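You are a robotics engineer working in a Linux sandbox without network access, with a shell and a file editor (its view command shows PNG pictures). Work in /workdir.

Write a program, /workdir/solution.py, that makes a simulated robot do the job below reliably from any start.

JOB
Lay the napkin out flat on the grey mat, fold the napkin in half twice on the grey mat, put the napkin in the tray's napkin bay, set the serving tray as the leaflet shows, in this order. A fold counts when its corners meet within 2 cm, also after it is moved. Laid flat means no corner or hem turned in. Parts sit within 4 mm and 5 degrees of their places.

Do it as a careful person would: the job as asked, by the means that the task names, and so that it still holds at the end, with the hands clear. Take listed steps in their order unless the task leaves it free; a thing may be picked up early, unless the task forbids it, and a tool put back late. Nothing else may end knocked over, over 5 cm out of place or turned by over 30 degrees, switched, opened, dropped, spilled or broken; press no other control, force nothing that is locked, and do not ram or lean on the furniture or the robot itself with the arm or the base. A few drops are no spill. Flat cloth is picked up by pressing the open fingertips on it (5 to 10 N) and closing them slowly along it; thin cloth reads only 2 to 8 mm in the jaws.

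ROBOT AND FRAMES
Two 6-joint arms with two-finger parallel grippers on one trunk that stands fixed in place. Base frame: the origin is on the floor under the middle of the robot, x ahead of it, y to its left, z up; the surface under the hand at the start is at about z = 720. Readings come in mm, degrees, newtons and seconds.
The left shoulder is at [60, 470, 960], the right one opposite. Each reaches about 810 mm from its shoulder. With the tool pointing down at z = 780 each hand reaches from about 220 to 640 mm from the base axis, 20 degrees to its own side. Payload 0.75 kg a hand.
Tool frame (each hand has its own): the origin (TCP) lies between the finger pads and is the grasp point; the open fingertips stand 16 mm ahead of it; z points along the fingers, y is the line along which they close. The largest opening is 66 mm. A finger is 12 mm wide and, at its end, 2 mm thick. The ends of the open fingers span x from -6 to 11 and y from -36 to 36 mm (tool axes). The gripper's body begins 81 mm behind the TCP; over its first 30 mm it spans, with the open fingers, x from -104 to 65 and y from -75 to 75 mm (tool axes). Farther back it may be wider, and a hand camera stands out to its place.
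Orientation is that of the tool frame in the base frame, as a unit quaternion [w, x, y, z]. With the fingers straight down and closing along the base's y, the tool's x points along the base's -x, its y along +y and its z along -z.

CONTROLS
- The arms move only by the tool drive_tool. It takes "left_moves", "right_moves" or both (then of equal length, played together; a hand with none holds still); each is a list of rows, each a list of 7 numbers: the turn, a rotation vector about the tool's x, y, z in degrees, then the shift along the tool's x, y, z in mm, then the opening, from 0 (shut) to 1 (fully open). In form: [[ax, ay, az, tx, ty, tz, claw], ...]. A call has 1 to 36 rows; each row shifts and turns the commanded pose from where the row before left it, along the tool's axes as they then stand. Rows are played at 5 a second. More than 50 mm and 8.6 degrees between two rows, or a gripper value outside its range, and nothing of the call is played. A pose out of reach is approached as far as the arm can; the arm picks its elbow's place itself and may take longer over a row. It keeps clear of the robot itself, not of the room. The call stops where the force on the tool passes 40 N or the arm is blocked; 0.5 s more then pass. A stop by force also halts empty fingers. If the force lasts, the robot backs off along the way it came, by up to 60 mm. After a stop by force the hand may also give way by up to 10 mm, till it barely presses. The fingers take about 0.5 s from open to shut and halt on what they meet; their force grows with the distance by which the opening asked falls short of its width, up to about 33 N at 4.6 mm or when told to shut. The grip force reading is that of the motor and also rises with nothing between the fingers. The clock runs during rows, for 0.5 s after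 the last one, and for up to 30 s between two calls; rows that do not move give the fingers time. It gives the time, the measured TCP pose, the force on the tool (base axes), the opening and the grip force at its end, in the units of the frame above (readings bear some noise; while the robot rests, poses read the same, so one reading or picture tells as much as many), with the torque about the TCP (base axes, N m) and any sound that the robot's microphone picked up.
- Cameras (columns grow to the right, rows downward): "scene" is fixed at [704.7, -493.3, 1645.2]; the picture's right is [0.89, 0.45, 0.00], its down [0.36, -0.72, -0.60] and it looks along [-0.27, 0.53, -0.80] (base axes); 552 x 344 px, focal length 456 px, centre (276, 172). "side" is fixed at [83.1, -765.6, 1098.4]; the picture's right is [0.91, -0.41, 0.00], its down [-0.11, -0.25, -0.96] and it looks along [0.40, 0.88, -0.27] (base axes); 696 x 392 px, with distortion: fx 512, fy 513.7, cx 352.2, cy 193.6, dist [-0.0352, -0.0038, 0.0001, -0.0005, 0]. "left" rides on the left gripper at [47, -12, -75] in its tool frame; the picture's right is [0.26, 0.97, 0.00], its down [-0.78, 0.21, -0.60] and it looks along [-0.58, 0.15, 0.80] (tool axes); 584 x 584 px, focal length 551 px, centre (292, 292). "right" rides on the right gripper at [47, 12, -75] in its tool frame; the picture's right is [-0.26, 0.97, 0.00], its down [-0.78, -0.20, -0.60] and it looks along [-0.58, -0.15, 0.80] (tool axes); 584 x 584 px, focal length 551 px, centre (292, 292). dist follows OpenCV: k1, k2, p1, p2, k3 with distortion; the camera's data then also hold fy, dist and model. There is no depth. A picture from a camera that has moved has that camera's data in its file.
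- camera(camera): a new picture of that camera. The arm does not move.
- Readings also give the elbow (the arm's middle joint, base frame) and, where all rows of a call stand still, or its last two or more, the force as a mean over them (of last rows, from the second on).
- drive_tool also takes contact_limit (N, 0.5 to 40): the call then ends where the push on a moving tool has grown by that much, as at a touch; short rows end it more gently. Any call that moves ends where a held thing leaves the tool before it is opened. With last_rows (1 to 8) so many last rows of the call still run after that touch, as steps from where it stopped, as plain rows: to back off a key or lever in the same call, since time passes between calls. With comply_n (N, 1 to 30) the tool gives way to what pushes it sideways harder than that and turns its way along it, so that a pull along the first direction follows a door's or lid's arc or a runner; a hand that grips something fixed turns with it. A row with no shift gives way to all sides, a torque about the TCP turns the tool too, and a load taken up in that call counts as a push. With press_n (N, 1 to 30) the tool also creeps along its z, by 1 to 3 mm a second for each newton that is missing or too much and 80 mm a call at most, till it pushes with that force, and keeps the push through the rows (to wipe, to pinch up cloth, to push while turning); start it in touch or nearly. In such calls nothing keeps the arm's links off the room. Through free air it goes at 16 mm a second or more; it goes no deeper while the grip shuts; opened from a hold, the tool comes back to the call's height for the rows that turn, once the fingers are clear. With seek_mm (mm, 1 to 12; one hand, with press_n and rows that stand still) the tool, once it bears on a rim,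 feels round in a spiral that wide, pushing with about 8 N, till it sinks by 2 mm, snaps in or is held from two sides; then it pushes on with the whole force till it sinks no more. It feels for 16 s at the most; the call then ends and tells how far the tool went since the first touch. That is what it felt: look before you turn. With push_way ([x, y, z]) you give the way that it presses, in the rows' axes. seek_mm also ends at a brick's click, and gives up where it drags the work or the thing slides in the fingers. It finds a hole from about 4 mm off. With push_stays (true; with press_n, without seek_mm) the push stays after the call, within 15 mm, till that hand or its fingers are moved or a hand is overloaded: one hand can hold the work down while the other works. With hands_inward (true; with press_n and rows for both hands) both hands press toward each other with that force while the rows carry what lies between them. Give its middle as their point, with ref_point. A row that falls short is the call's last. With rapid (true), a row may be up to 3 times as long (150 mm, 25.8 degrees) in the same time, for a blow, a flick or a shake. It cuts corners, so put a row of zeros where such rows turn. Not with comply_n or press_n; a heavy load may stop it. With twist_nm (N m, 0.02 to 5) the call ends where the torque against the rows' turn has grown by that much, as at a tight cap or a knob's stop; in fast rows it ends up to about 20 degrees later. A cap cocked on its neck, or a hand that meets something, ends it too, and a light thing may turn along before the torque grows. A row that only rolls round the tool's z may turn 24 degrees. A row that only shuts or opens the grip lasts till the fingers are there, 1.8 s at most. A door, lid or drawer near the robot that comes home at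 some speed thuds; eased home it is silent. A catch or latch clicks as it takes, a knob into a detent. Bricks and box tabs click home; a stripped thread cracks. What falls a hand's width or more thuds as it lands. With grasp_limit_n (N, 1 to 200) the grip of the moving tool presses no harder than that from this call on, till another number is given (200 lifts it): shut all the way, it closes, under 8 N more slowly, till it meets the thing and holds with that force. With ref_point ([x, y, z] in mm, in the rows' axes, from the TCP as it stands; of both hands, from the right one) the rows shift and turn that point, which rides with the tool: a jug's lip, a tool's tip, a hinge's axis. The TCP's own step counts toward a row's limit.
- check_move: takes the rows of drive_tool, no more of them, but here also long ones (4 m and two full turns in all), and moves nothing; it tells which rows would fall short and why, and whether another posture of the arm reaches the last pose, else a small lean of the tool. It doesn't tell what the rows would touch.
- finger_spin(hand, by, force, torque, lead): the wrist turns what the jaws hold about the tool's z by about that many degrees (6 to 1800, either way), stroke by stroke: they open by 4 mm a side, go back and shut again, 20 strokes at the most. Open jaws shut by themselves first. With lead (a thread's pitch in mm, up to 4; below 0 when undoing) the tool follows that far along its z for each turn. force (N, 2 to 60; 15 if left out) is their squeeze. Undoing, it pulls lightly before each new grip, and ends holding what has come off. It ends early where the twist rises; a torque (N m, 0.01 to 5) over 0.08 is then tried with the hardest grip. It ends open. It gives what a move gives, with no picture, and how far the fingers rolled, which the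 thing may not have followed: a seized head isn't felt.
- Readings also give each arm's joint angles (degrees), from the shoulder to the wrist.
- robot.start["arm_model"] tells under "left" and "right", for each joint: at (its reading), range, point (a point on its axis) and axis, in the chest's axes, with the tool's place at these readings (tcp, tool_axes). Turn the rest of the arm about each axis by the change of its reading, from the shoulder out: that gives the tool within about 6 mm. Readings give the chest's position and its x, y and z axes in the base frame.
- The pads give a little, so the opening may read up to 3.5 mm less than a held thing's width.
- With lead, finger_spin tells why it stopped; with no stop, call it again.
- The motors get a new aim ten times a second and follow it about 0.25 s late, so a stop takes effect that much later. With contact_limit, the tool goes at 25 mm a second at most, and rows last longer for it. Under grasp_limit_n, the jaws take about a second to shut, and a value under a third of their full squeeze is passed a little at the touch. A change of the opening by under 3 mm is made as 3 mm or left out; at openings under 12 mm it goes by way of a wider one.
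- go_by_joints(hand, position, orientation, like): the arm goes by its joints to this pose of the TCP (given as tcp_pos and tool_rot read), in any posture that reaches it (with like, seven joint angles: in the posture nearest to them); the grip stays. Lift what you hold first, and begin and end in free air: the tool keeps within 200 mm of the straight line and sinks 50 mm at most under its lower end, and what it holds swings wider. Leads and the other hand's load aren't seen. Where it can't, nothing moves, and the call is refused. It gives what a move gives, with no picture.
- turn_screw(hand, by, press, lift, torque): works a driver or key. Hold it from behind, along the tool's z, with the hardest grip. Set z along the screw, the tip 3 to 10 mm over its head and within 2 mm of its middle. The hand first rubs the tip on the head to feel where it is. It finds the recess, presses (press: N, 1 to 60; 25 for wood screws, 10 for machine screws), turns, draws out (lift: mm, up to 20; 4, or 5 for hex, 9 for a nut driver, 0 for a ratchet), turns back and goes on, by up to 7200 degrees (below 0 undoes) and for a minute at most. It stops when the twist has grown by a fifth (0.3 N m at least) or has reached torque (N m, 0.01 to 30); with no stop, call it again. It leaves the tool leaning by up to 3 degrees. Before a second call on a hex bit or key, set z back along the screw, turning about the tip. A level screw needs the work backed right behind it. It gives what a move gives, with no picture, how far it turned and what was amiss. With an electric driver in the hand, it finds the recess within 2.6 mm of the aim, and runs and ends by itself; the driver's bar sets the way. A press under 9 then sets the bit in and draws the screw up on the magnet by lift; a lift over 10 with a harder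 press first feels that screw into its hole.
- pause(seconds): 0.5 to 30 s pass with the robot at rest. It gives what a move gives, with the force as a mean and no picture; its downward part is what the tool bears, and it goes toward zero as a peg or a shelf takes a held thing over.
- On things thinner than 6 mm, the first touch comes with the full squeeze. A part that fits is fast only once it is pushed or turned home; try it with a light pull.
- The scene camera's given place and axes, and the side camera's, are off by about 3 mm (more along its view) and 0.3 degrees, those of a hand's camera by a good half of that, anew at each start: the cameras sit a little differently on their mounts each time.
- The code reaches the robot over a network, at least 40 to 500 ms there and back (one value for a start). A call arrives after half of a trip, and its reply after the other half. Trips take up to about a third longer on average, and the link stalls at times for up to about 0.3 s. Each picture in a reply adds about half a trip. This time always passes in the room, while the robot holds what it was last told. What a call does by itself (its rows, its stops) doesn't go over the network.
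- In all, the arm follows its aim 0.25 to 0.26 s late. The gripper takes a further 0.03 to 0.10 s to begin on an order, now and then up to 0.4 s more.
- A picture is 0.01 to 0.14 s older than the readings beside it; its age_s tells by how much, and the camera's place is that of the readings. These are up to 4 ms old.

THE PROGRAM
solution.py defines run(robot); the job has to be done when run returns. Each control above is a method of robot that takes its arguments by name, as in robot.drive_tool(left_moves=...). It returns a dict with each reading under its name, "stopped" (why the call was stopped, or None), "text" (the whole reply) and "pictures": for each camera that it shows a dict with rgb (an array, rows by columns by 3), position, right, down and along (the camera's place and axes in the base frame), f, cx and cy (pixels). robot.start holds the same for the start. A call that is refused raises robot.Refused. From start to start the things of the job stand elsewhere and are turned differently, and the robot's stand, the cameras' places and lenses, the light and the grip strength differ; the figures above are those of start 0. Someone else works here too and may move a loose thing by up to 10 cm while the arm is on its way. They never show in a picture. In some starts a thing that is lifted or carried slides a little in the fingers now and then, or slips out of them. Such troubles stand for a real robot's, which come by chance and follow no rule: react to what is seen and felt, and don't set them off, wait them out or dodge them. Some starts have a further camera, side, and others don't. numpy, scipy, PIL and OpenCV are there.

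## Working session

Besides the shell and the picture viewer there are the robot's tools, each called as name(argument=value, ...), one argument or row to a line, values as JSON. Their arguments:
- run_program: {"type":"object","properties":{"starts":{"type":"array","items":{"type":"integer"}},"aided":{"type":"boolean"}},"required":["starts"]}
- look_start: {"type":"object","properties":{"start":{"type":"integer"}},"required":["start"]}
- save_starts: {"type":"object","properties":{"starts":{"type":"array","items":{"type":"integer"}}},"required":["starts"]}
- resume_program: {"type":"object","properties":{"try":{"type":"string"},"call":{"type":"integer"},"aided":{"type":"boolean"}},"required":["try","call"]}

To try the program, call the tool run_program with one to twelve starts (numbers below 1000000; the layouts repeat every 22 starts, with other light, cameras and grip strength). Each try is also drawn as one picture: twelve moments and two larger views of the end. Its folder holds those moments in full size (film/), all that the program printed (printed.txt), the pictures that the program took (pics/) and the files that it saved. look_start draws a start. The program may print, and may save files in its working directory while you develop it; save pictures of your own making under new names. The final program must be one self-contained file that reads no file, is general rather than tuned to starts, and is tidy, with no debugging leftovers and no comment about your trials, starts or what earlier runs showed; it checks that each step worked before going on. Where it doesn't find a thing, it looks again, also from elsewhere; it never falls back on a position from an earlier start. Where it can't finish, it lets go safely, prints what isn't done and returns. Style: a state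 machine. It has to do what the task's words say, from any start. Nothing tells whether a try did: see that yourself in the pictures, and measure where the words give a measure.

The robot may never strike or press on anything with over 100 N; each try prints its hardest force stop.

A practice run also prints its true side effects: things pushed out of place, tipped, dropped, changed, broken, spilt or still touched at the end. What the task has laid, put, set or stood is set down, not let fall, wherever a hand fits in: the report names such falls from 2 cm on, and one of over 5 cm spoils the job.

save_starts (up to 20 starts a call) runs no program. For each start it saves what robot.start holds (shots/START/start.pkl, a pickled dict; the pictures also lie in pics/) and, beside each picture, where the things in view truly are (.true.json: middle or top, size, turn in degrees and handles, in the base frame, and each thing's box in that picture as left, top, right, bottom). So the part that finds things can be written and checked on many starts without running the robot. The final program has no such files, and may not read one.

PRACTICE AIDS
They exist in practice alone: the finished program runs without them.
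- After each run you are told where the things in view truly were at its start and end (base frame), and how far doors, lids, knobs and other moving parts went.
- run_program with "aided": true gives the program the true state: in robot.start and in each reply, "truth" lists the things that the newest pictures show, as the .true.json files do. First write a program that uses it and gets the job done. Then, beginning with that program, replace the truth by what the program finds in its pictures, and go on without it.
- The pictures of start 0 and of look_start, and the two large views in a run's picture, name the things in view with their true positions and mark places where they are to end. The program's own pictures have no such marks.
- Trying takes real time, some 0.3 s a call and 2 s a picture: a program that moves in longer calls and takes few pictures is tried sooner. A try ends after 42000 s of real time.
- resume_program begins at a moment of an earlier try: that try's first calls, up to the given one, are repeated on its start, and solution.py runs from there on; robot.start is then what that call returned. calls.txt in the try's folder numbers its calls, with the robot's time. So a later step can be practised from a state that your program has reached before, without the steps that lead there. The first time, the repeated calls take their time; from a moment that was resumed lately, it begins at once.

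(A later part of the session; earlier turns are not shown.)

```bash
cd /workdir; sed -n 1,520p src/f_cloth.py
```

```text
# ------------------------------------------------------ handling the napkin

CLOTH = TABLE + 1       # where the fingertips meet flat cloth
ANY_ROLL = (0, 90, -90, 155, -155)
PATIENCE = 4800.0       # after so many seconds the napkin is not taken up anew


class NapkinSteps:
    """The states that take the napkin from a heap to the tray's bay. Each returns the next one."""

    def look_down(self, spot, height=500.0, level=CLOTH, beyond=-np.inf, wide=False):
        """See the lying napkin from above: all of it that lies to the left of beyond."""
        arm, spot, views = self.left, at(spot, TABLE), []
        spots = [spot + heading(arm.azimuth(spot) + side) * 100 for side in (-90, 90)] if wide else [spot]
        while len(views) < len(spots):
            self.body.go(arm, arm.overlooking(spots[len(views)], height), speed=230)
            _D.tag = 'down'  #D
            views.append(self.body.view(arm))
            if len(views) == len(spots):
                napkin = Lying(views, level)
                hidden = napkin.hidden[napkin.hidden[:, 1] > beyond]
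                if len(hidden) > 4 and len(views) < 6:
                    spots.append(at(hidden[np.argmax(norm(hidden[:, None] - spots).min(1))], TABLE))
        self.napkin_place = napkin.frame.middle
        nap('   seen', False); log('   views', len(views), 'share', round(napkin.share, 2), 'size', napkin.frame.size, 'yaw', round(napkin.frame.yaw, 1), 'at', napkin.frame.middle[:2])  #D
        return napkin

    def look_round(self, arm, grip, level, distance):
        """See the lower end of the hanging napkin from three sides."""
        target = at(grip, level)
        stops = {angle: arm.sighting(target - heading(arm.azimuth(target) + angle) * distance, target)
                 for angle in range(-80, 81, 5)}
        stops = {angle: stop for angle, stop in stops.items() if stop and (90 if level > 1000 else 240) < stop[0][0] < 560}
        if not stops:
            raise Trouble("the hanging napkin cannot be looked at")
        least, most = min(stops) + 40, max(stops) - 40
        middle = np.clip(0, least, most) if least < most else (least + most) / 2
        views = []
        for angle in (middle - 40, middle, middle + 40):
            self.body.go(arm, stops[min(stops, key=lambda other: abs(other - angle))], speed=240)
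            _D.tag = 'round!'  #D
            views.append(self.body.view(arm))
        hanging = Hanging(views, grip)
        nap('   hang', False); log('   grip', grip, 'tip', hanging.tip, hanging.sure)  #D
        return hanging

    def rest(self, arm):
        return arm.aim((260, 300 * arm.side, 1050), 30, opening=JAW)

    def find_napkin(self):
        """Look for the napkin all over the table."""
        views = []
        for arm, ys in ((self.right, (-250, -50)), (self.left, (100, 350, 620))):
            self.body.go_both([self.rest(self.left)], [self.rest(self.right)], speed=230)
            for y in ys:
                self.body.go(arm, arm.overlooking(np.array([430, y, TABLE]), 500), speed=230)
                views.append(self.body.view(arm))
        self.napkin_place = Lying(views, TABLE + 15).frame.middle
        return "lift_napkin"

    def lift_napkin(self):
        """Pinch the napkin where it sticks out farthest, which is at a corner or near one."""
        body, left = self.body, self.left
        if body.time > PATIENCE:
            return "finish"
        self.visits.clear()
        body.go(self.right, self.rest(self.right), speed=230)
        napkin = self.look_down(self.napkin_place, 420, BAY_FLOOR + 3)
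        middle = napkin.points.mean(0)
        inward, depth = (24, 6) if self.tray.margin(middle) > 0 else (42, 24)
        spots = napkin.outline + unit(middle - napkin.outline) * inward
        awkward = ((self.bay.margin(spots) < 32) & (self.tray.margin(spots) > -40) | (spots[:, 0] < 250)
                   | (norm((spots - left.shoulder)[:, :2]) > 650) | (norm(spots - self.missed) < 20) | (napkin.depth(spots) < depth))
        scores = (norm(spots - middle) if self.wanted is None else -norm(spots - self.wanted)) - 1000 * awkward
        spot = spots[scores.argmax()]
        if napkin.share > 0.6:
            # Held a little beside a corner, the napkin hangs with its side corners apart.
            spot = spots[np.argmax(scores - 1000 * (norm(spots - spot) < 25))]
        floor = BAY_FLOOR if self.bay.margin(spot) > 0 else TRAY_TOP if self.tray.margin(spot) > 0 else TABLE
        spot = self.missed = at(spot, floor + 1)
        yaw = left.standing_yaw(spot, left.handy(spot, bearing(spot - middle), 50))
        body.pinch(left, spot, left.standing(spot, yaw), 40 if floor > TABLE else 58, within=5)
        self.missed, self.wanted = np.zeros(3), None
        body.go(left, left.aim(at(spot, TABLE + 120), 15), left.aim(at(middle, TABLE + 450), 60))
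        self.napkin_place = np.array([360.0, 100.0, TABLE])
        return "take_hem"

    def hands(self):
        """The hand that holds the napkin, and the other one."""
        for arm in self.body.arms:
            if arm.holds:
                return arm, self.body.other(arm)
        raise Trouble("the napkin slipped from the hand")

    def hang_up(self):
        """Hold the napkin so that its tip hangs before the other hand's camera, and see it there."""
        holder, taker = self.hands()
        high = np.array([320.0, 130.0 * holder.side, 1400.0 if holder is self.left else 1560.0])
        self.body.move({holder: [holder.aim(high, 80)], taker: [self.rest(taker)]})
        for _ in range(2):
            try:
                self.hanging = self.look_round(taker, holder.place, 1100, 340)
                rise = min(1100 - self.hanging.tip[2], 1570 - high[2])
                if abs(rise) < 50 and self.hanging.sure:
                    return "pass_tip"
            except Trouble:
                rise = -150
            high = high + rise * UP
            self.body.go(holder, holder.aim(high, 80))
        self.hanging = self.look_round(taker, holder.place, 1110, 340)
        return "pass_tip"

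    def pass_tip(self):
        """Take the hanging napkin's lowest tip, a corner, with the free hand, and let it hang from that."""
        body, (holder, taker) = self.body, self.hands()
        hanging, side = self.hanging, holder.side
        spot = hanging.tip + np.clip(hanging.section(15)[0] - hanging.tip, -8, 15) * [0.7, 0.7, 1]
        half = hanging.section(27)[1]
        R = min((taker.nearest_attitude(spot - 25 * UP, 155, roll) for roll in (0, -30, 30, -55, 55)),
                key=lambda axes: max(abs(axes[:, 1] @ half), 12))
        log('   half', half, 'across', round(abs(R[:, 1] @ half)))  #D
        self.close_on(taker, spot - R[:, 2] * 3, R, R[:, 2] * 60 + 10 * UP)
        length, low, high = holder.place[2] - taker.place[2], taker.place, np.array([340.0, 40.0 * side, 1410.0])
        body.move({holder: [holder.aim(low + length * np.array([0, 0.65 * side, 0.4]), 60),
                            holder.aim(high + length * np.array([0, 0.6 * side, -0.55]), 50)],
                   taker: [taker.aim(low + [0, -20 * side, 40], 110), taker.aim(high, 90)]})
        body.grip(holder, JAW)
        body.go(holder, holder.aim(holder.place + [-30, 100 * side, -60], 50))
        return "take_hem"

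    def close_on(self, arm, grip, R, way):
        """Come along a way to hanging cloth and close on it."""
        lean, roll, side = arm.stance(grip, R)
        before = (grip - way, R if arm.reaches(grip - way, R) else arm.nearest_attitude(grip - way, lean, roll, side), JAW)
        self.body.go(arm, before)
        _D.tag = 'near!'; self.body.view(arm)  #D
        self.body.go(arm, (grip - unit(way) * 6, R, JAW), speed=120)
        self.body.settle(arm, grip, within=3)
        _D.tag = 'at!'; self.body.view(arm)  #D
        self.body.grip(arm, 0, 2)
        show(arm, '   closed')  #D
        if not arm.holds:
            self.body.go(arm, before)
            raise Trouble("the fingers missed the hanging napkin")

    def take_hem(self):
        """With one corner in the left hand, take a hem close to the opposite corner, where it hangs singly."""
        left, right = self.left, self.right
        if self.hands()[0] is right:
            return "hang_up"
        self.body.go(left, left.aim((340, 40, 1460), 90))
        try:
            hanging = self.look_round(right, left.place, 980, 290)
        except Trouble:
            hanging = None
        if not hanging or left.place[2] - hanging.tip[2] < 1.17 * NAPKIN:
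            return "hang_up"
        middle, half = hanging.section(48)
        options = []
        for hem in (middle + half, middle - half):
            for off in range(-40, 41, 10):
                for lean in (115, 100, 85, 70):
                    yaw = bearing(middle - hem) + off
                    R = facing(yaw, lean)
                    grip = hanging.tip + (hem - hanging.tip) * 0.5 + R[:, 2] * 4
                    if right.reaches(grip, R) and right.reaches(grip - R[:, 2] * 70, R):
                        awkward = max(0, abs(wrap(yaw - right.azimuth(grip) - 10)) - 30)
                        options.append((abs(off) + 0.5 * (115 - lean) + 0.6 * awkward, grip, R))
        if not options:
            raise Trouble("no hem of the hanging napkin is within reach")
        _, grip, R = min(options, key=lambda option: option[0])
        log('   section', middle, half, 'grip', grip, 'yaw', round(bearing(R[:, 2])))  #D
        self.close_on(right, grip, R, R[:, 2] * 70)
        return "lay_double"

    def lay_double(self):
        """Lay the napkin down doubled on a slant, which leaves a neighbour of the right hand's corner bare."""
        body, left, right = self.body, self.left, self.right
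        chord = min(norm(left.place - right.place), 456)
        radius = 765 + np.clip(0.75 * (self.mat.middle[1] - 520), -120, 0)
        low = np.array([330.0, 20.0, 1020.0])
        lefts = [left.aim(low + (chord - 15) * unit([0.1, 0.4, 0.9]), 80),
                 left.aim(low + [0, 40, 10] + (chord - 15) * unit([0.2, 0.9, 0.5]), 50, -50)]
        rights = [right.rolled(low, 130, -80), right.rolled(low + [0, 40, 10], 110, -90)]
        for azimuth, height, slack in ((72, 315, 8), (68.5, 265, 8), (61, 140, 8), (57, 45, 36)):
            way = heading(azimuth)
            lefts.append(left.aim(at(right.shoulder + way * (radius + chord - slack), TABLE + height), 0, azimuth - 180))
            rights.append(right.rolled(at(right.shoulder + way * radius, TABLE + max(height, 180)), 70, -90))
        body.go_both(lefts[:3], rights[:3], speed=170)
        body.wait(0.5)
        nap('hung')  #D
        body.go_both(lefts[3:], rights[3:], speed=130)
        if not left.holds or not right.holds:
            raise Trouble("the napkin slipped from a hand")
        self.bare_side = bearing(left.tips - right.tips) + 118
        body.grip(left, JAW, 2)
        body.go(left, left.aim(left.place + [0, 30, 120]))
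        return "take_neighbour"

    def lifts_one_layer(self, spot, yaw, within):
        """Pinch the cloth at a spot with the left hand, and lift it if it is a single layer."""
        body, left = self.body, self.left
        if self.tray.margin(spot) > -32:
            return False
        try:
            body.pinch(left, spot, left.standing(spot, yaw), 40, within=within)
        except Trouble:
            return False
        if left.width > 2.7:
            body.let_go(left)
            return False
        body.go(left, left.aim(left.place + 80 * UP + 20 * heading(yaw), 0, yaw), speed=120)
        return True

    def take_neighbour(self):
        """Take the bare corner with the left hand; where it is turned in or lies on another, take the very edge of a hem beside it."""
        left, tips = self.left, self.right.tips
        for attempt in range(3):
            napkin = self.look_down(tips + heading(self.bare_side - 63) * 240, 400, beyond=np.inf)
            corner, hems, cut = napkin.corner(self.bare_side)
            held, free = hems[np.argsort(hems @ (corner - tips))]
            log('   corner', corner, 'cut', round(cut), 'apart', round(norm(corner - tips)))  #D
            bare = cut < 12.5 and 0.55 < norm(tips - corner) / NAPKIN < 1.1 and held @ unit(at(tips - corner, 0)) > 0.9
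            along, inward = (held, free) if attempt == 1 + bare else (free, held)
            inset, within = (13, 4) if bare and not attempt else (4, 1.6)
            spot = napkin.outline[norm(napkin.outline - corner - along * (1.4 * cut + 26)).argmin()] + inward * inset
            if self.lifts_one_layer(spot, bearing(held) if along is free else left.standing_yaw(spot, bearing(free)), within):
                # The cloth folds truer when a corner with like hems is the right hand's.
                suits = bare and along is free and (self.visits["take_neighbour"] > 2 or not napkin.has_like_hems(corner, hems))
                return "lay_flat" if suits else "swap_diagonal"
        raise Trouble("no neighbouring corner lies bare")

    def swap_diagonal(self):
        """Let the napkin hang from the corner that the left hand has just taken."""
        body, left, right = self.body, self.left, self.right
        body.grip(right, JAW, 2)
        body.go_both([left.aim(at(left.place, TABLE + 480), 60)], [self.rest(right)])
        return "take_hem"

    def lay_flat(self):
        """Hold the napkin up by two neighbouring corners and draw it down toward the robot."""
        body, left, right = self.body, self.left, self.right
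        far, near = right.within_reach(min(645, self.mat.middle[0] + 150), 768), right.within_reach(312, 686)
        back = unit(at(far - near, 0))
        across = np.cross(UP, back)

        def pair(p, lean, roll, drop=0.0):
            return left.aim(p + across * 335 - drop * UP, 0, bearing(-across)), right.rolled(p, lean, roll)

        high = pair(far + 400 * UP, 70, -165)
        body.go_both([left.aim((520, 450, 1080), 0, -100), high[0]], [right.rolled((500, 120, 1100), 70, -130), high[1]], speed=170)
        body.wait(1.5)
        nap('curtain')  #D
        body.go_both(*zip(pair(far - back * 22 + 370 * UP, 70, -165), pair((far + near) / 2 + 200 * UP, 60, -160),
                          pair(near + back * 52 + 72 * UP, 48, -150, 15), pair(near + 42 * UP, 40, -150, 2)), speed=150)
        nap('laid')  #D
        if not left.holds or not right.holds:
            raise Trouble("the napkin slipped from a hand")
        body.grip(right, 30, 2)
        body.go(right, (right.place - right.pose[1][:, 2] * 90 - back * 20, None, None))
        body.smooth_out(left, back * 14)
        body.go(right, self.rest(right), speed=230)
        self.napkin_place = near + (back + across) * NAPKIN / 2
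        return "spread"

    def clearance(self, outline):
        """How far an outline keeps inside the mat and off the tray."""
        return np.minimum(self.mat.margin(outline), -self.tray.margin(outline)).min(-1)

    def pressable(self, spots):
        return (self.tray.margin(spots) < -45) & (norm((spots - self.left.shoulder)[..., :2]) < 640) & (spots[..., 0] > 235)
< truncated lines 274-282 >
...= spots[np.unique(bearing(spots - frame.middle) // 9, return_index=True)[1], None, None]
        lever, lead = norm(spots - frame.middle), bearing(spots - frame.middle)
        skew, run = np.arange(-56.0, 57, 4)[:, None], np.arange(20.0, 330, 8)
        trail = lever + frame.size @ frame.size / 12 / lever
        turned = skew - 2 * np.degrees(np.arctan(np.tan(np.radians(skew) / 2) * np.exp(-run / trail)))
        goals = spots + heading(lead + skew) * run[:, None]
        ends = Frame(goals - heading(lead + turned) * lever[..., None], frame.yaw + turned, size)
        costs = cost(ends) + 0.02 * run + 0.006 * skew ** 2 + 1e4 * ~self.pressable(goals)
        best = np.unravel_index(costs.argmin(), costs.shape)
        log('   shift', spots[best[0], 0, 0], goals[best], 'skew', skew[best[1]], 'to', ends.middle[best], round(ends.yaw[best]))  #D
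        self.body.slide(self.left, spots[best[0], 0, 0], goals[best], turned[best])
        self.napkin_place, self.napkin_yaw = ends.middle[best], ends.yaw[best]

    def pull(self, napkin, way, moved=0.0):
        """Slide the napkin straight that way by its leading edge."""
        way, middle = at(way, 0), napkin.points.mean(0) + moved
        spots = napkin.points[napkin.depth(napkin.points) > 30] + moved
        spots = spots[self.pressable(spots) & self.pressable(spots + way)]
        if not len(spots):
            raise Trouble("the napkin cannot be slid from where it lies")
        spot = spots[np.argmax((spots - middle) @ way - 2 * norm(np.cross(spots - middle, way)))]
        log('   pull', spot, way)  #D
        self.body.slide(self.left, spot, spot + way)
        self.napkin_place = napkin.frame.middle + moved + way

    def bring_onto_mat(self, napkin, squaring):
        """Slide the open napkin clear onto the mat and close to the right arm; squaring is the cost of a degree askew."""
        def cost(frame):
            too_near, askew = 240 - frame.corners[..., 0].min(-1), np.abs(wrap(frame.yaw - self.mat.yaw, 90)) - 10
            return (0.07 * norm(frame.middle - self.right.shoulder) - np.minimum(self.clearance(frame.outline), 24)
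                    + np.maximum(too_near, 0) + squaring * np.maximum(askew, 0))
        self.shift(napkin, (NAPKIN, NAPKIN), cost)

    def fetch_corner(self, napkin, index):
        """Slide the open napkin until that corner is within the left hand's reach, if need be a little off the mat."""
        def cost(frame):
            on_mat, off_tray = self.mat.margin(frame.outline).min(-1), -self.tray.margin(frame.outline).max(-1)
            too_far = norm((frame.corners[..., index, :] - self.left.shoulder)[..., :2]) - 630
            lacks = np.maximum([too_far, 10 - on_mat, -25 - on_mat, 14 - off_tray, 215 - frame.corners[..., 0].min(-1)], 0)
            return np.tensordot([1, 0.3, 2, 2, 2], lacks, 1)
        self.shift(napkin, (NAPKIN, NAPKIN), cost)

    def turn_out(self, corner, out, cut):
        """Lift a corner that lies tucked under, and set it down tip first."""
        body, left = self.body, self.left
        spot = corner - out * (2 * cut + 14)
        R = left.standing(spot, left.standing_yaw(spot, bearing(out)))
        body.pinch(left, spot, R, 50, within=4)
        body.go(left, left.poised(spot + out * 20 + 45 * UP, turn(np.cross(out, UP) * 25) @ R), speed=100)
        nap('ear'); pic(body, left, 'ear')  #D
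        body.go(left, left.poised(spot + out * 12 + 24 * UP, R), speed=100)
        body.smooth_out(left, -out * 20)

    def spread(self):
        """Slide the napkin onto the mat and work out its ripples and turned corners."""
        tugs = stretches = shifts = 0
        ears, fetched = np.zeros(4, int), None
        for _ in range(18):
            napkin = self.look_down(self.napkin_place, wide=True)
            if napkin.share < (0.84 if tugs else 0.7):
                raise Trouble("the napkin does not lie open")
            if fetched is None and self.clearance(napkin.outline) < 5:
                self.bring_onto_mat(napkin, 7 if shifts >= 2 else 0)
                shifts += 1
                continue
            corners, hems, cuts = napkin.corners()
            lacks, self.wanted = NAPKIN - norm(corners - np.roll(corners, 1, 0)), corners[0]
            short, long = sorted(corners[2:] - corners[:2], key=norm)
            log('   sides', NAPKIN - lacks, 'cuts', np.round(cuts), 'diagonals', round(norm(short)), round(norm(long)))  #D
            turned = cuts - np.where(ears > 0, 13, 9.5)
            worst = turned.argmax() if fetched is None else fetched
            ridge = 6 * tugs if self.red_hems else 0        # an earlier fold may have left one
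            open_wide = fetched is not None or napkin.share > 0.94 - ridge / NAPKIN and (lacks.max() < 12 + ridge or cuts.max() > 20)
            if open_wide and turned[worst] > 0 and ears[worst] < 4:
                out = -unit(hems[worst].sum(0))
                if fetched is None and norm((corners[worst] - self.left.shoulder)[:2]) > 655:
                    log('   fetch', worst)  #D
                    self.fetch_corner(napkin, worst)
                    fetched = worst
                    continue
                ears[worst] += 1
                log('   ear', worst, ears[worst])  #D
                with suppress(Trouble):
                    if ears[worst] % 2:
                        self.body.wipe(self.left, corners[worst] - out * 1.4 * cuts[worst], out, 0.6 * cuts[worst] + 24)
                    else:
                        self.turn_out(corners[worst], out, cuts[worst])
            elif fetched is not None:
                pass
            elif cuts.max() < 13 and norm(long) - norm(short) > 10 and stretches < 2:
                # Ripples shorten one diagonal; they are drawn out from both of its ends.
                stretches, way = stretches + 1, unit(short) * 50
                self.pull(napkin, way)
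                self.pull(napkin, -way, moved=way)
            elif open_wide and turned[worst] <= 0:
                self.flat, self.wanted = napkin, None
                return "mark_hem"
            elif tugs < 2 and not open_wide:
                tugs, worst = tugs + 1, np.argmax(cuts + np.maximum(lacks, np.roll(lacks, -1)).clip(0))
                self.pull(napkin, unit(napkin.frame.middle - corners[worst]) * 80)
            else:
                break
            fetched = None
        raise Trouble("the napkin does not lie flat")

    def pinch_middle(self, spot, R, cloth, probes):
        """Pinch so much cloth close by a spot on the middle line, which has a red stripe on one side and a light one on the other.

        The stripes are read at each probe: a way toward the far hem, a distance along it and about the length of cloth up to there.
        """
        body, left = self.body, self.left
        body.go(left, (spot - R[:, 2] * TIP + 50 * UP, R, JAW), speed=180)
        _D.tag = 'line!'  #D
        view, red = body.view(left), CHECK / 4 if self.red_hems["far"] else -CHECK / 4
        lines = [run - length + wrap(red_stripe(view, spot + way * run + UP, way) + length - red, CHECK) for way, run, length in probes]
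        ridge = lines[-1] - lines[0]
        log('   line', round(np.mean(lines), 1), 'ridge', round(ridge, 1))  #D
        spot = at(spot + unit(sum(way for way, _, _ in probes)) * (np.mean(lines) + 2), self.level)
        body.pinch(left, spot, R, max(cloth - ridge + (CHECK if ridge > 26 else 0), 14), within=1.5)
        self.level = left.tips[2]
        nap('pinched'); pic(body, left, 'gathered')  #D

    def mark_hem(self):
        """Pinch a crease into the middle of the left hem, so that it bends just there when the right one is raised."""
        body, left, corners = self.body, self.left, self.flat.corners()[0]
        self.crease, self.level = unit(corners[2:].mean(0) - corners[:2].mean(0)), CLOTH
        yaw, spot = bearing(self.crease), corners[2:].mean(0) - self.crease * 18
        # Each hem halves a stripe, and the opposite hem one of the other colour.
        for first, second, way in (("left", "right", yaw), ("far", "near", yaw - 90)):
            ends = [self.flat.extent(corners.mean(0) + heading(out) * 125, out)[1] for out in (way, way + 180)]
            self.red_hems[first] = abs(wrap(ends[0], CHECK)) < abs(wrap(ends[1], CHECK))
            self.red_hems[second] = not self.red_hems[first]
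            log('   hems', first, wrap(np.array(ends), CHECK))  #D
            if abs(wrap(ends[0] - ends[1], CHECK)) < 4:
                raise Trouble("a hem is turned in")
        self.turned_round = self.red_hems["left"] != self.red_hems["far"] and not self.turned_round
        if self.turned_round:
            self.wanted = corners[3]
            log('!! turned round')  #D
            return "lift_napkin"
        if left.can_stand(spot, yaw):
            self.pinch_middle(spot, left.standing(spot, yaw), 36, [(heading(yaw - 90), 0, 0)])
            body.let_go(left)
        return "hand_over_hem"

    def hand_over_hem(self):
        """Pinch the middle of the right hem and give it, doubled, to the right hand."""
        body, left, right, crease = self.body, self.left, self.right, self.crease
        yaw, spot = bearing(crease), self.flat.corners()[0][:2].mean(0) + crease * 14
        self.pinch_middle(spot, left.standing(spot, yaw - 180, 15), 40, [(heading(yaw - 90), 0, 0)])
        meeting = next(p for p in spot - np.outer(range(4, 500, 2), crease) if norm((p - right.shoulder)[:2]) < 766)
        raised, R = at(meeting, TABLE + 210), left.pose[1]
        grip, level, _ = right.pointing(raised - 22 * UP, yaw, 76)
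        body.go_both([left.poised(at(spot, TABLE + 105), R), left.poised(at(spot, raised[2]), R), left.poised(raised, facing(yaw - 180, 35))],
                     [(grip - level[:, 2] * gap, level, JAW) for gap in (170, 140, 100)], speed=110)
        body.settle(left, raised - left.pose[1][:, 2] * TIP, tries=1)
        nap('offered')  #D
        self.close_on(right, left.tips - 20 * UP - level[:, 2] * 3, level, level[:, 2] * 85)
        body.grip(left, 40, 2)
        body.go(left, (left.place + crease * 40 + 60 * UP, None, JAW))
        return "pinch_hem"

    def pinch_hem(self):
        """Pinch the middle of the left hem too; a pleat in it is first drawn out by a corner."""
        left, right = self.left, self.right
        for pulls in range(4):
            napkin = self.look_down(right.tips + self.crease * 250, beyond=right.tips[1] + 220)
            hem = napkin.hem(bearing(self.crease))
            lack, middle = NAPKIN - len(hem), len(hem) // 2
            log('   corners', hem[0], hem[-1], len(hem))  #D
            if lack > 150:
                break
            if -16 < lack < 32:
                ways = unit(hem[[middle - 50, middle + 10]] - hem[[middle - 10, middle + 50]])
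                across = unit(ways.sum(0))
                spot = hem[middle] + np.cross(across, UP) * 17
                probes = [(way, side * 32, side * (39 + 0.35 * lack)) for way, side in zip(ways, (1, -1))]
                self.pinch_middle(spot, left.standing(spot, bearing(across) + 90), 38, probes)
                return "fold_first"
            outs = unit(hem[[0, -1]] - hem[[-1, 0]])
            spots = np.array([hem[end * 34] + np.cross(unit(hem[end] - hem[end * 70]), UP) * 30 * end for end in (1, -1)])
            goals = spots + (outs + self.crease * 0.3) * (lack + 25)
            free = np.flatnonzero(self.pressable(spots) & self.pressable(goals))
            if pulls == 3 or lack < 0 or not len(free):
                break
            end = free[pulls % len(free)]
            self.body.slide(left, spots[end], goals[end])
        raise Trouble("the left hem does not lie open")

    def fold_first(self):
        """Lift the napkin by the line between the hands and draw it down taut, so that the halves lie on each other."""
        body, left, right = self.body, self.left, self.right
        far, near = right.within_reach(min(595, self.tray.middle[0] + 212), 762), right.within_reach(336, 712)
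        way, span, rise = unit(near - far), NAPKIN - 55, 10
        crease = np.cross(way, UP)
        R = turn(0, 0, wrap(bearing(crease) - bearing(left.pose[1][:, 1]) + 90, 180)) @ left.pose[1]

        def pair(share, height):
            grip = at(far + (near - far) * share, TABLE + height)
            lean = np.interp(height, (36, 58, 84), (48, 58, 72))
            ahead = span + TIP * np.sin(np.radians(lean))
            return left.poised(grip + crease * ahead + rise * UP, R), right.pointing(grip, bearing(crease), lean)

        level = right.tips + unit(at(left.tips - right.tips, 0)) * span + rise * UP
        body.go(left, left.poised(level, left.pose[1]), speed=130)
        body.go_both([left.poised(at(level, TABLE + 205 + rise), left.pose[1]), pair(0.0, 205)[0]],
                     [right.pointing(at(right.place, TABLE + 205), bearing(self.crease), 72), pair(0.0, 205)[1]], speed=130)
        body.wait(1.0)
        nap('hang'); log('   span', round(norm(left.tips - right.tips)), round(span), left.force, right.force, left.width, right.width)  #D
        keys = (0.03, 172), (0.18, 156), (0.42, 136), (0.62, 102), (0.8, 62), (0.93, 40), (1.0, 36)
        body.go_both(*zip(*[pair(*key) for key in keys]), speed=100)
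        nap('laid')  #D
        if not left.holds or not right.holds:
            raise Trouble("the napkin slipped from a hand")
        body.grip(right, 30, 2)
        body.go(right, *[(right.place - crease * back + up * UP, right.pose[1], None) for back, up in ((34, 4), (48, 75))], speed=130)
        body.go(right, self.rest(right), speed=230)
        nap('free')  #D
        body.go(left, left.poised(at(left.tips + way * 20, TABLE + 16), left.pose[1]), speed=80)
        body.let_go(left, way * 15)
        self.napkin_place, self.napkin_yaw = near + crease * NAPKIN / 2 - way * NAPKIN / 4, bearing(-way)
        return "settle_strip"

    def look_at_folded(self, size):
        """See the folded napkin, whose frame has its x axis pointing away from the last fold, and check its size."""
        napkin = self.look_down(self.napkin_place, 480, wide=size[1] > 300)
        frame = napkin.align(self.napkin_yaw)
        self.napkin_yaw, self.wanted = frame.yaw, frame.corners[2]
        if np.abs(frame.size - size).max() > 40:
            raise Trouble("the fold is not straight")
        return napkin

    def strip_room(self, frame):
        """How much room is to spare, at the tightest place, for folding the strip where it lies."""
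        shoulder = at(self.left.shoulder, TABLE)
        return np.min([self.clearance(frame.outline) - 6, -self.tray.margin(frame.place(45, -NAPKIN / 2)) - 62,
                       568 - norm(frame.place(45, -NAPKIN / 2 - 150) - shoulder),
                       625 - norm(frame.place(45, NAPKIN / 2 + 120) - shoulder), frame.place(-NAPKIN / 4, 150)[..., 0] - 310], 0)
```

```bash
cd /workdir; sed -n 520,760p src/f_cloth.py; sed -n 360,410p src/a_core.py; grep -n "options" src/a_core.py
```

```text
    def settle_strip(self):
        """Slide the folded strip wholly onto the mat, to where the hand can fold it."""
        for _ in range(5):
            self.strip = self.look_at_folded((NAPKIN / 2, NAPKIN))
            log('   room', round(self.strip_room(self.strip.frame)))  #D
            if self.strip_room(self.strip.frame) > 0:
                return "check_strip"
            self.shift(self.strip, (NAPKIN / 2, NAPKIN), lambda frame: -2 * np.minimum(self.strip_room(frame), 22))
        raise Trouble("the folded strip cannot be brought onto the mat")

    def look_at_layers(self, napkin, side, hems):
        left, frame = self.left, napkin.frame
        self.body.go(left, left.overlooking(frame.place(*(frame.size / 2 - 15) * [1, side]), 250, ANY_ROLL), speed=230)
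        _D.tag = 'close'  #D
        return Layers(self.body.view(left), napkin, side, [self.red_hems[hem] for hem in hems])

    def check_gap(self, gap, spare=0.0):
        """The corners must meet with a margin for what is not seen; the margin is given up as time runs on."""
        if gap > O(_D.state, np.interp(self.body.time, (PATIENCE / 2, PATIENCE), (17, 24)) + spare):
            raise Trouble(f"the corners of the fold lie {gap:.0f} mm apart")

    def hidden_lack(self, frame):
        """How far the strip's under half falls short at the left end, by how much of it stands up along the crease."""
        left, spot = self.left, frame.place(12 - frame.size[0] / 2, frame.size[1] / 2 - 10)
        stop = left.sighting(spot + heading(frame.yaw + 150) * 139 + 98 * UP, spot)
        if not stop or stop[0][2] < TABLE + 35:
            return 0.0
        self.body.go(left, (stop[0] + 60 * UP, stop[1], JAW), stop, speed=230)
        _D.tag = 'low!'  #D
        width = under_stripe(self.body.view(left), frame, self.red_hems["near"])
        log('   under stripe', width)  #D
        self.body.go(left, (stop[0] + 90 * UP, None, JAW))
        return np.interp(width, (6, 16, 19), (0, 9, 20))

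    def check_strip(self):
        """Check that the corners meet at both ends of the strip."""
        frame, self.strip_ends = self.strip.frame, {}
        rel('strip', heading(frame.yaw + 90))  #D
        for hem, side in (("right", -1), ("left", 1)):
            layers = self.look_at_layers(self.strip, side, ("far", hem))
            width = self.strip.extent(frame.place(*(frame.size / 2 - 56) * [1, side]), frame.yaw)[0]
            if width + 0.5 * layers.bare[0] < 174 and self.visits["check_strip"] < 4:
                # The crease has flopped back onto the strip.
                log('   flopped', hem, round(width))  #D
                self.body.wipe(self.left, frame.place(frame.size[0] / 2 + 180 - 2 * width, side * 160, CLOTH), -heading(frame.yaw), 25)
                return "settle_strip"
            across = layers.bare[0]
            if across <= 3:
                across = -max(2 * width - NAPKIN, 2 * (178 - width), self.hidden_lack(frame) if hem == "left" else 0)
            self.strip_ends[hem] = layers.corner, np.array([layers.bare[1], across])
            log('   strip', hem, round(width), layers.bare, round(layers.fit, 2))  #D
            self.check_gap(np.hypot(layers.bare[1], max(abs(across), 2 * width - NAPKIN)))
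        return "take_end"

    def take_edge(self, spot, way, inward, depth, slant, least, back=0.0):
        """Raise an arch in the edge that faces against that way, and close on all its layers; returns where it was taken."""
        body, left, side = self.body, self.left, np.cross(way, UP)
        R = left.standing(spot + way * inward, bearing(way))
        self.level = body.arch(left, spot + way * inward, R)
        body.go(left, (left.place + 55 * UP - way * 25 + side * 12, R, JAW))
        _D.tag = 'arch!'  #D
        mouth = arch_mouth(body.view(left), at(spot + side * 8, TABLE), way) + side * 2.5
        body.scoop(left, at(mouth, self.level + 1.5), way, depth, slant, back)
        body.check_grip(left, least, -way * 25)
        return mouth

    def take_end(self):
        """Take the strip's right end near its corners."""
        corners, edge = self.strip.corners()[0], self.strip.hem(self.strip.frame.yaw + 180)
        way = unit(edge[20:170].mean(0) - edge[-170:-20].mean(0))
        rel('start', way)  #D
        end, goal = (corners[first] + unit(corners[last] - corners[first]) * 137 for first, last in ((0, 1), (3, 2)))
        mouth = self.take_edge(end, way, 26, 10, 45, 1.55)
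        self.fold = mouth, way, (goal - mouth) @ way, 4 + 0.4 * (end - mouth) @ np.cross(way, UP)
        return "fold_second"

    def fold_second(self):
        """Carry the strip's right end over onto its left one, turned so that the side that is not held trails."""
        body, left, (mouth, way, length, aside) = self.body, self.left, self.fold

        def stop(run, height, pitch, yaw=0.0):
            spot = mouth + (way + np.cross(way, UP) * aside / length) * run
            return left.poised(at(spot, TABLE + height), facing(bearing(way) - 90 + yaw, 0, pitch))

        body.go(left, stop(25, 40, 36), speed=100)
        pic(body, left, 'lifted'); log('   lifted w', left.width)  #D
        if left.width < 1.65 and self.visits["fold_second"] < 3:
            body.go(left, stop(14, 16, 45), speed=80)
            body.let_go(left, -way * 25)
            raise Trouble("only one layer of the strip was taken")
        keys = (75, 75, 20, 0), (190, 165, 0, 25), (260, 141, -15, 25), (311, 87, -30, 12)
        body.go(left, *[stop(*key) for key in keys], speed=100)
        pic(body, left, 'nearly')  #D
        body.trace(left, [stop(*key)[:2] for key in np.linspace(keys[-1], (length - 16, 18, -34, 0), 6)[1:]])
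        nap('laid2'); rel('laid', way); log('   tips', round((left.tips - mouth) @ way - length), round((left.tips - mouth) @ np.cross(way, UP)), round(left.tips[2]), round(length))  #D
        pic(body, left, 'landed')  #D
        body.let_go(left, way * 25)
        self.napkin_place, self.napkin_yaw = self.strip.frame.middle + way * NAPKIN / 4, bearing(way)
        self.flaps = 0
        return "check_square"

    def look_at_square(self, level):
        """See the twice folded napkin from four sides; returns its frame and its heights on a grid from its inmost corner."""
        left, views = self.left, []
        out = heading(left.azimuth(self.napkin_place))
        for back, aside in ((60, -60), (160, 0), (60, 60)):
            eyes = [self.napkin_place + 350 * UP - out * (back + more) + np.cross(UP, out) * aside for more in range(0, 300, 20)]
            stops = filter(None, (left.sighting(eye, self.napkin_place, bearing(out)) for eye in eyes))
            self.body.go(left, next(stops, None) or left.overlooking(self.napkin_place, 400), speed=230)
            _D.tag = 'stereo'  #D
            views.append(self.body.view(left))
        self.body.go(left, left.overlooking(self.napkin_place, 450, ANY_ROLL), speed=230)
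        _D.tag = 'stereo'  #D
        views.append(self.body.view(left))
        self.square = Lying(views + views[-1:] * 3, level + 5)      # the view from straight above outvotes the others
        frame = self.square.align(self.napkin_yaw)
        self.napkin_place, self.napkin_yaw, self.wanted = frame.middle, frame.yaw, frame.corners[1]
        steps = np.arange(0, NAPKIN / 2, CELL)
        nap('square', False); rel('end', heading(frame.yaw)); log('   frame', frame.middle, frame.size, round(frame.yaw))  #D
        return frame, relief(views, frame.place(steps - frame.size[0] / 2, frame.size[1] / 2 - steps[:, None], level))

    def corner_gap(self, fresh=False):
        """How far apart the four corners lie: what shows beyond the top one, and what the fresh fold has hidden under it."""
        frame, layers = self.square.frame, self.look_at_layers(self.square, -1, ("right", "near"))
        if fresh:
            (_, right), (corner, left) = self.strip_ends["right"], self.strip_ends["left"]
            beyond = (frame.own(layers.corner) - frame.own(corner)) * [1, -1]
            beyond = np.clip(beyond, -0.6 * layers.bare, np.where(layers.bare > 5, 0, np.inf))
            self.hidden = np.maximum(np.maximum(right - [6, 0], beyond - np.minimum(left, 0)), 0)
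            log('   beyond', beyond, 'right', right, 'left', left)  #D
        sizes = np.array([self.square.extent(frame.place(*(frame.size / 2 - 48) * [1, -1]), frame.yaw - way)[0] for way in (0, 90)])
        gap = norm(np.maximum(layers.bare + self.hidden, 2 * (sizes - 189))) + 200 * max(0.86 - layers.fit, 0)
        log('   GAP', round(gap), 'true', max(gaps()) if _D.truth else '', 'bare', layers.bare, 'hid', self.hidden, 'sizes', np.round(sizes), 'fit', round(layers.fit, 2))  #D
        return gap

    def check_square(self):
        """Check that the halves lie flat on each other; the corner that was not held may lie turned back on top."""
        frame, heights = self.look_at_square(TABLE)
        steps = np.arange(len(heights)) * CELL
        rise = (heights - np.minimum.accumulate(np.where(steps > 24, heights, np.inf), 1))[:, steps < 110]
        raised = (rise.max(1) > 7) & (steps < 168)
        row = np.flatnonzero(~raised & (steps >= 90))[0] - 13
        if steps[row] > 64 and self.flaps < 3:
            crest = rise[row].argmax()
            edge = np.flatnonzero(rise[row, :crest] < rise[row, crest] / 2)[-1]
            self.flap = steps[edge], steps[row], heights[row, crest] - rise[row, crest]
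            log('   flap', np.array(self.flap), heights[row, 10:55].astype(int).tolist())  #D
            return "open_flap"
        self.loop = np.median(heights[42:52, 3:7]) - np.median(heights[42:52, 24:34])
        log('   loop', self.loop)  #D
        self.check_gap(self.corner_gap(fresh=not self.visits["stow"]), spare=5)
        return "stow"

    def open_flap(self):
        """Take the turned corner by its hem and lay it out."""
        body, left, frame, (u, v, base) = self.body, self.left, self.square.frame, self.flap
        self.flaps += 1

        def place(u, v, height):
            return frame.place(u - frame.size[0] / 2, frame.size[1] / 2 - v, TABLE + height)

        body.nip(left, place(u + 11, v - 3, base + 3), facing(frame.yaw - 72, 0, 6), 44)
        first, last = np.array([u + 11, v - 3, base + 3, 18, 6]), np.array([np.hypot(u, v) + 2, 28, 14, 88, -42])
        arc = np.array([10, 6, 0.45 * norm((last - first)[:2]), 0, 0])
        keys = [first + (last - first) * (1 - np.cos(angle)) / 2 + arc * np.sin(angle) for angle in np.linspace(0, np.pi, 13)[1:]]
        for stretch in (keys[:-2], keys[-2:]):
            body.trace(left, [left.poised(place(*key[:3]), facing(frame.yaw - 90 + key[3], 0, key[4]))[:2] for key in stretch])
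        pic(body, left, 'opened'); log('   arc', round(arc[2]), 'end', left.tips - place(*last[:3]))  #D
        nap('laid3')  #D
        body.let_go(left, heading(frame.yaw + 90) * 25)
        return "check_square"

    def stow(self):
        """Take the folded napkin by its fold and draw it over the tray's rim into the bay, as far as the hand reaches."""
        if self.visits["stow"] == 1:
            self.see_tray()
            self.park(self.right)
        body, left, frame, bay = self.body, self.left, self.square.frame, self.bay
        edge, way = frame.place(-frame.size[0] / 2, 0, self.level), heading(frame.yaw)
        back = max(22 - 8 * self.visits["stow"], 0)
        if self.loop > 3.5 and self.visits["stow"] < 4:
            body.scoop(left, edge - 0.5 * UP, way, 18, 55, back)
            body.check_grip(left, 1.6, -way * 25)
        else:
            self.take_edge(at(edge, CLOTH), way, 12, 14, 50, 1.6, 0.8 * back)
        nap('pinched3'); rel('pinched', way); pic(body, left, 'gripped')  #D
        ys = np.arange(min(bay.own(edge)[1] - 60, 250), -91, -5)
        last = ys[norm((bay.place(0, ys) - left.shoulder)[:, :2]) < 672][-1]
        stops = [left.poised(at(edge - way * 10, TABLE + 55), facing(frame.yaw - 90, 0, 30))]
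        stops += [left.poised(bay.place(0, y, TABLE + height), facing(bay.yaw, 0, 25))
                  for y, height in ((ys[0], 62), (135, 68), ((135 + last) / 2, 58), (last, 24))]
        body.go(left, *stops, speed=90)
        nap('in')  #D
        body.let_go(left)
        self.napkin_place, self.napkin_yaw, self.nudges = bay.place(0, last + 85), bay.yaw + 90, 0
        return "check_bay"

    def check_bay(self):
        """Slide the napkin until it lies wholly in the bay."""
        body, bay = self.body, self.bay
        frame, _ = self.look_at_square(BAY_FLOOR)
        log('   bay margin', round(bay.margin(self.square.outline).min()), bay.own(frame.middle), round(frame.yaw - 90 - bay.yaw))  #D
        if bay.margin(self.square.outline).min() > 3 or self.nudges > 3:
            self.check_gap(self.corner_gap())
            self.stowed = True
            return "find_parts"
        way = bay.middle - frame.middle
        spot = frame.middle + unit(way) * 52 + (BAY_FLOOR + 2 - TABLE) * UP
        arm, self.nudges = self.nearest_arm(spot + way), self.nudges + 1
        body.go(body.other(arm), self.rest(body.other(arm)), speed=230)
        body.slide(arm, spot, spot + way)
        body.go(arm, self.rest(arm), speed=230)
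        return "check_bay"
        shift, change = self.arm.error(self.joints, offsets)
        return shift + change @ (p + R @ mount[3:]), change @ R @ turn(mount[:3])

    def locate(self):
        self.eye, self.axes = self.located(self.arm.offsets, self.arm.mount) if self.arm else self.given

    def project(self, points):
        """Pixel indices of points; those behind the camera land far outside."""
        c = (np.asarray(points, float) - self.eye) @ self.axes
        x = np.where(c[..., 2:] > 1, c[..., :2] / np.maximum(c[..., 2:], 1), 50.0)
        r2 = np.minimum((x ** 2).sum(-1, keepdims=True), 1.5)
        return x * (1 + self.bulge[0] * r2 + self.bulge[1] * r2 ** 2) * self.focal + self.centre - 0.5

    def own_rays(self, pixels):
        x = seen = (np.asarray(pixels, float) + 0.5 - self.centre) / self.focal
        for _ in range(4):
            r2 = (x ** 2).sum(-1, keepdims=True)
            x = seen / (1 + self.bulge[0] * r2 + self.bulge[1] * r2 ** 2)
        return unit(np.concatenate([x, np.ones_like(x[..., :1])], -1))

    def on_level(self, pixels, z):
        rays = self.own_rays(pixels) @ self.axes.T
        return self.eye + rays * ((z - self.eye[2]) / np.minimum(rays[..., 2:], -1e-3))

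    def shows(self, image, points):
        """What an image of this view holds at a grid of points; NaN where they are not seen."""
        image = image.astype(np.float32)
        image[self.free() == 0] = np.nan
        return cv2.remap(image, self.project(points).astype(np.float32), None, cv2.INTER_LINEAR,
                         borderValue=(np.nan,) * 3)

    def free(self):
        """The part of the picture that the open fingers leave free."""
        mask = np.ones(self.rgb.shape[:2], np.uint8)
        if self.arm:
            for shape in FINGER_SHAPES:
                cv2.fillPoly(mask, [np.array(shape)], 0)
            mask = cv2.erode(mask if self.name == "left" else mask[:, ::-1].copy(), np.ones((11, 11), np.uint8))
        return mask


# ------------------------------------------------------------------ motion

class Body:
    """Both arms and the cameras, moved in true poses."""

    ROW_MM, ROW_DEGREES, ROWS = 46.0, 7.9, 36

    def __init__(self, robot):
        self.robot = robot
        self.left, self.right = Arm("left", robot.start), Arm("right", robot.start)
430:    def drive(self, aims, **options):
438:            reply = self.take(self.robot.drive_tool(**moves, **options))
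446:    def follow(self, curves, speed=200.0, **options):
476:                return self.drive(aims, **options)
494:    def move(self, stops, **options):
497:            stopped = self.follow({arm: self.route(arm, *way) for arm, way in stops.items()}, **options)
508:    def go(self, arm, *stops, **options):
509:        self.move({arm: stops}, **options)
511:    def go_both(self, left_stops, right_stops, **options):
512:        self.move({self.left: left_stops, self.right: right_stops}, **options)
514:    def grip(self, arm, opening, rows=1, **options):
516:                          **options)
```

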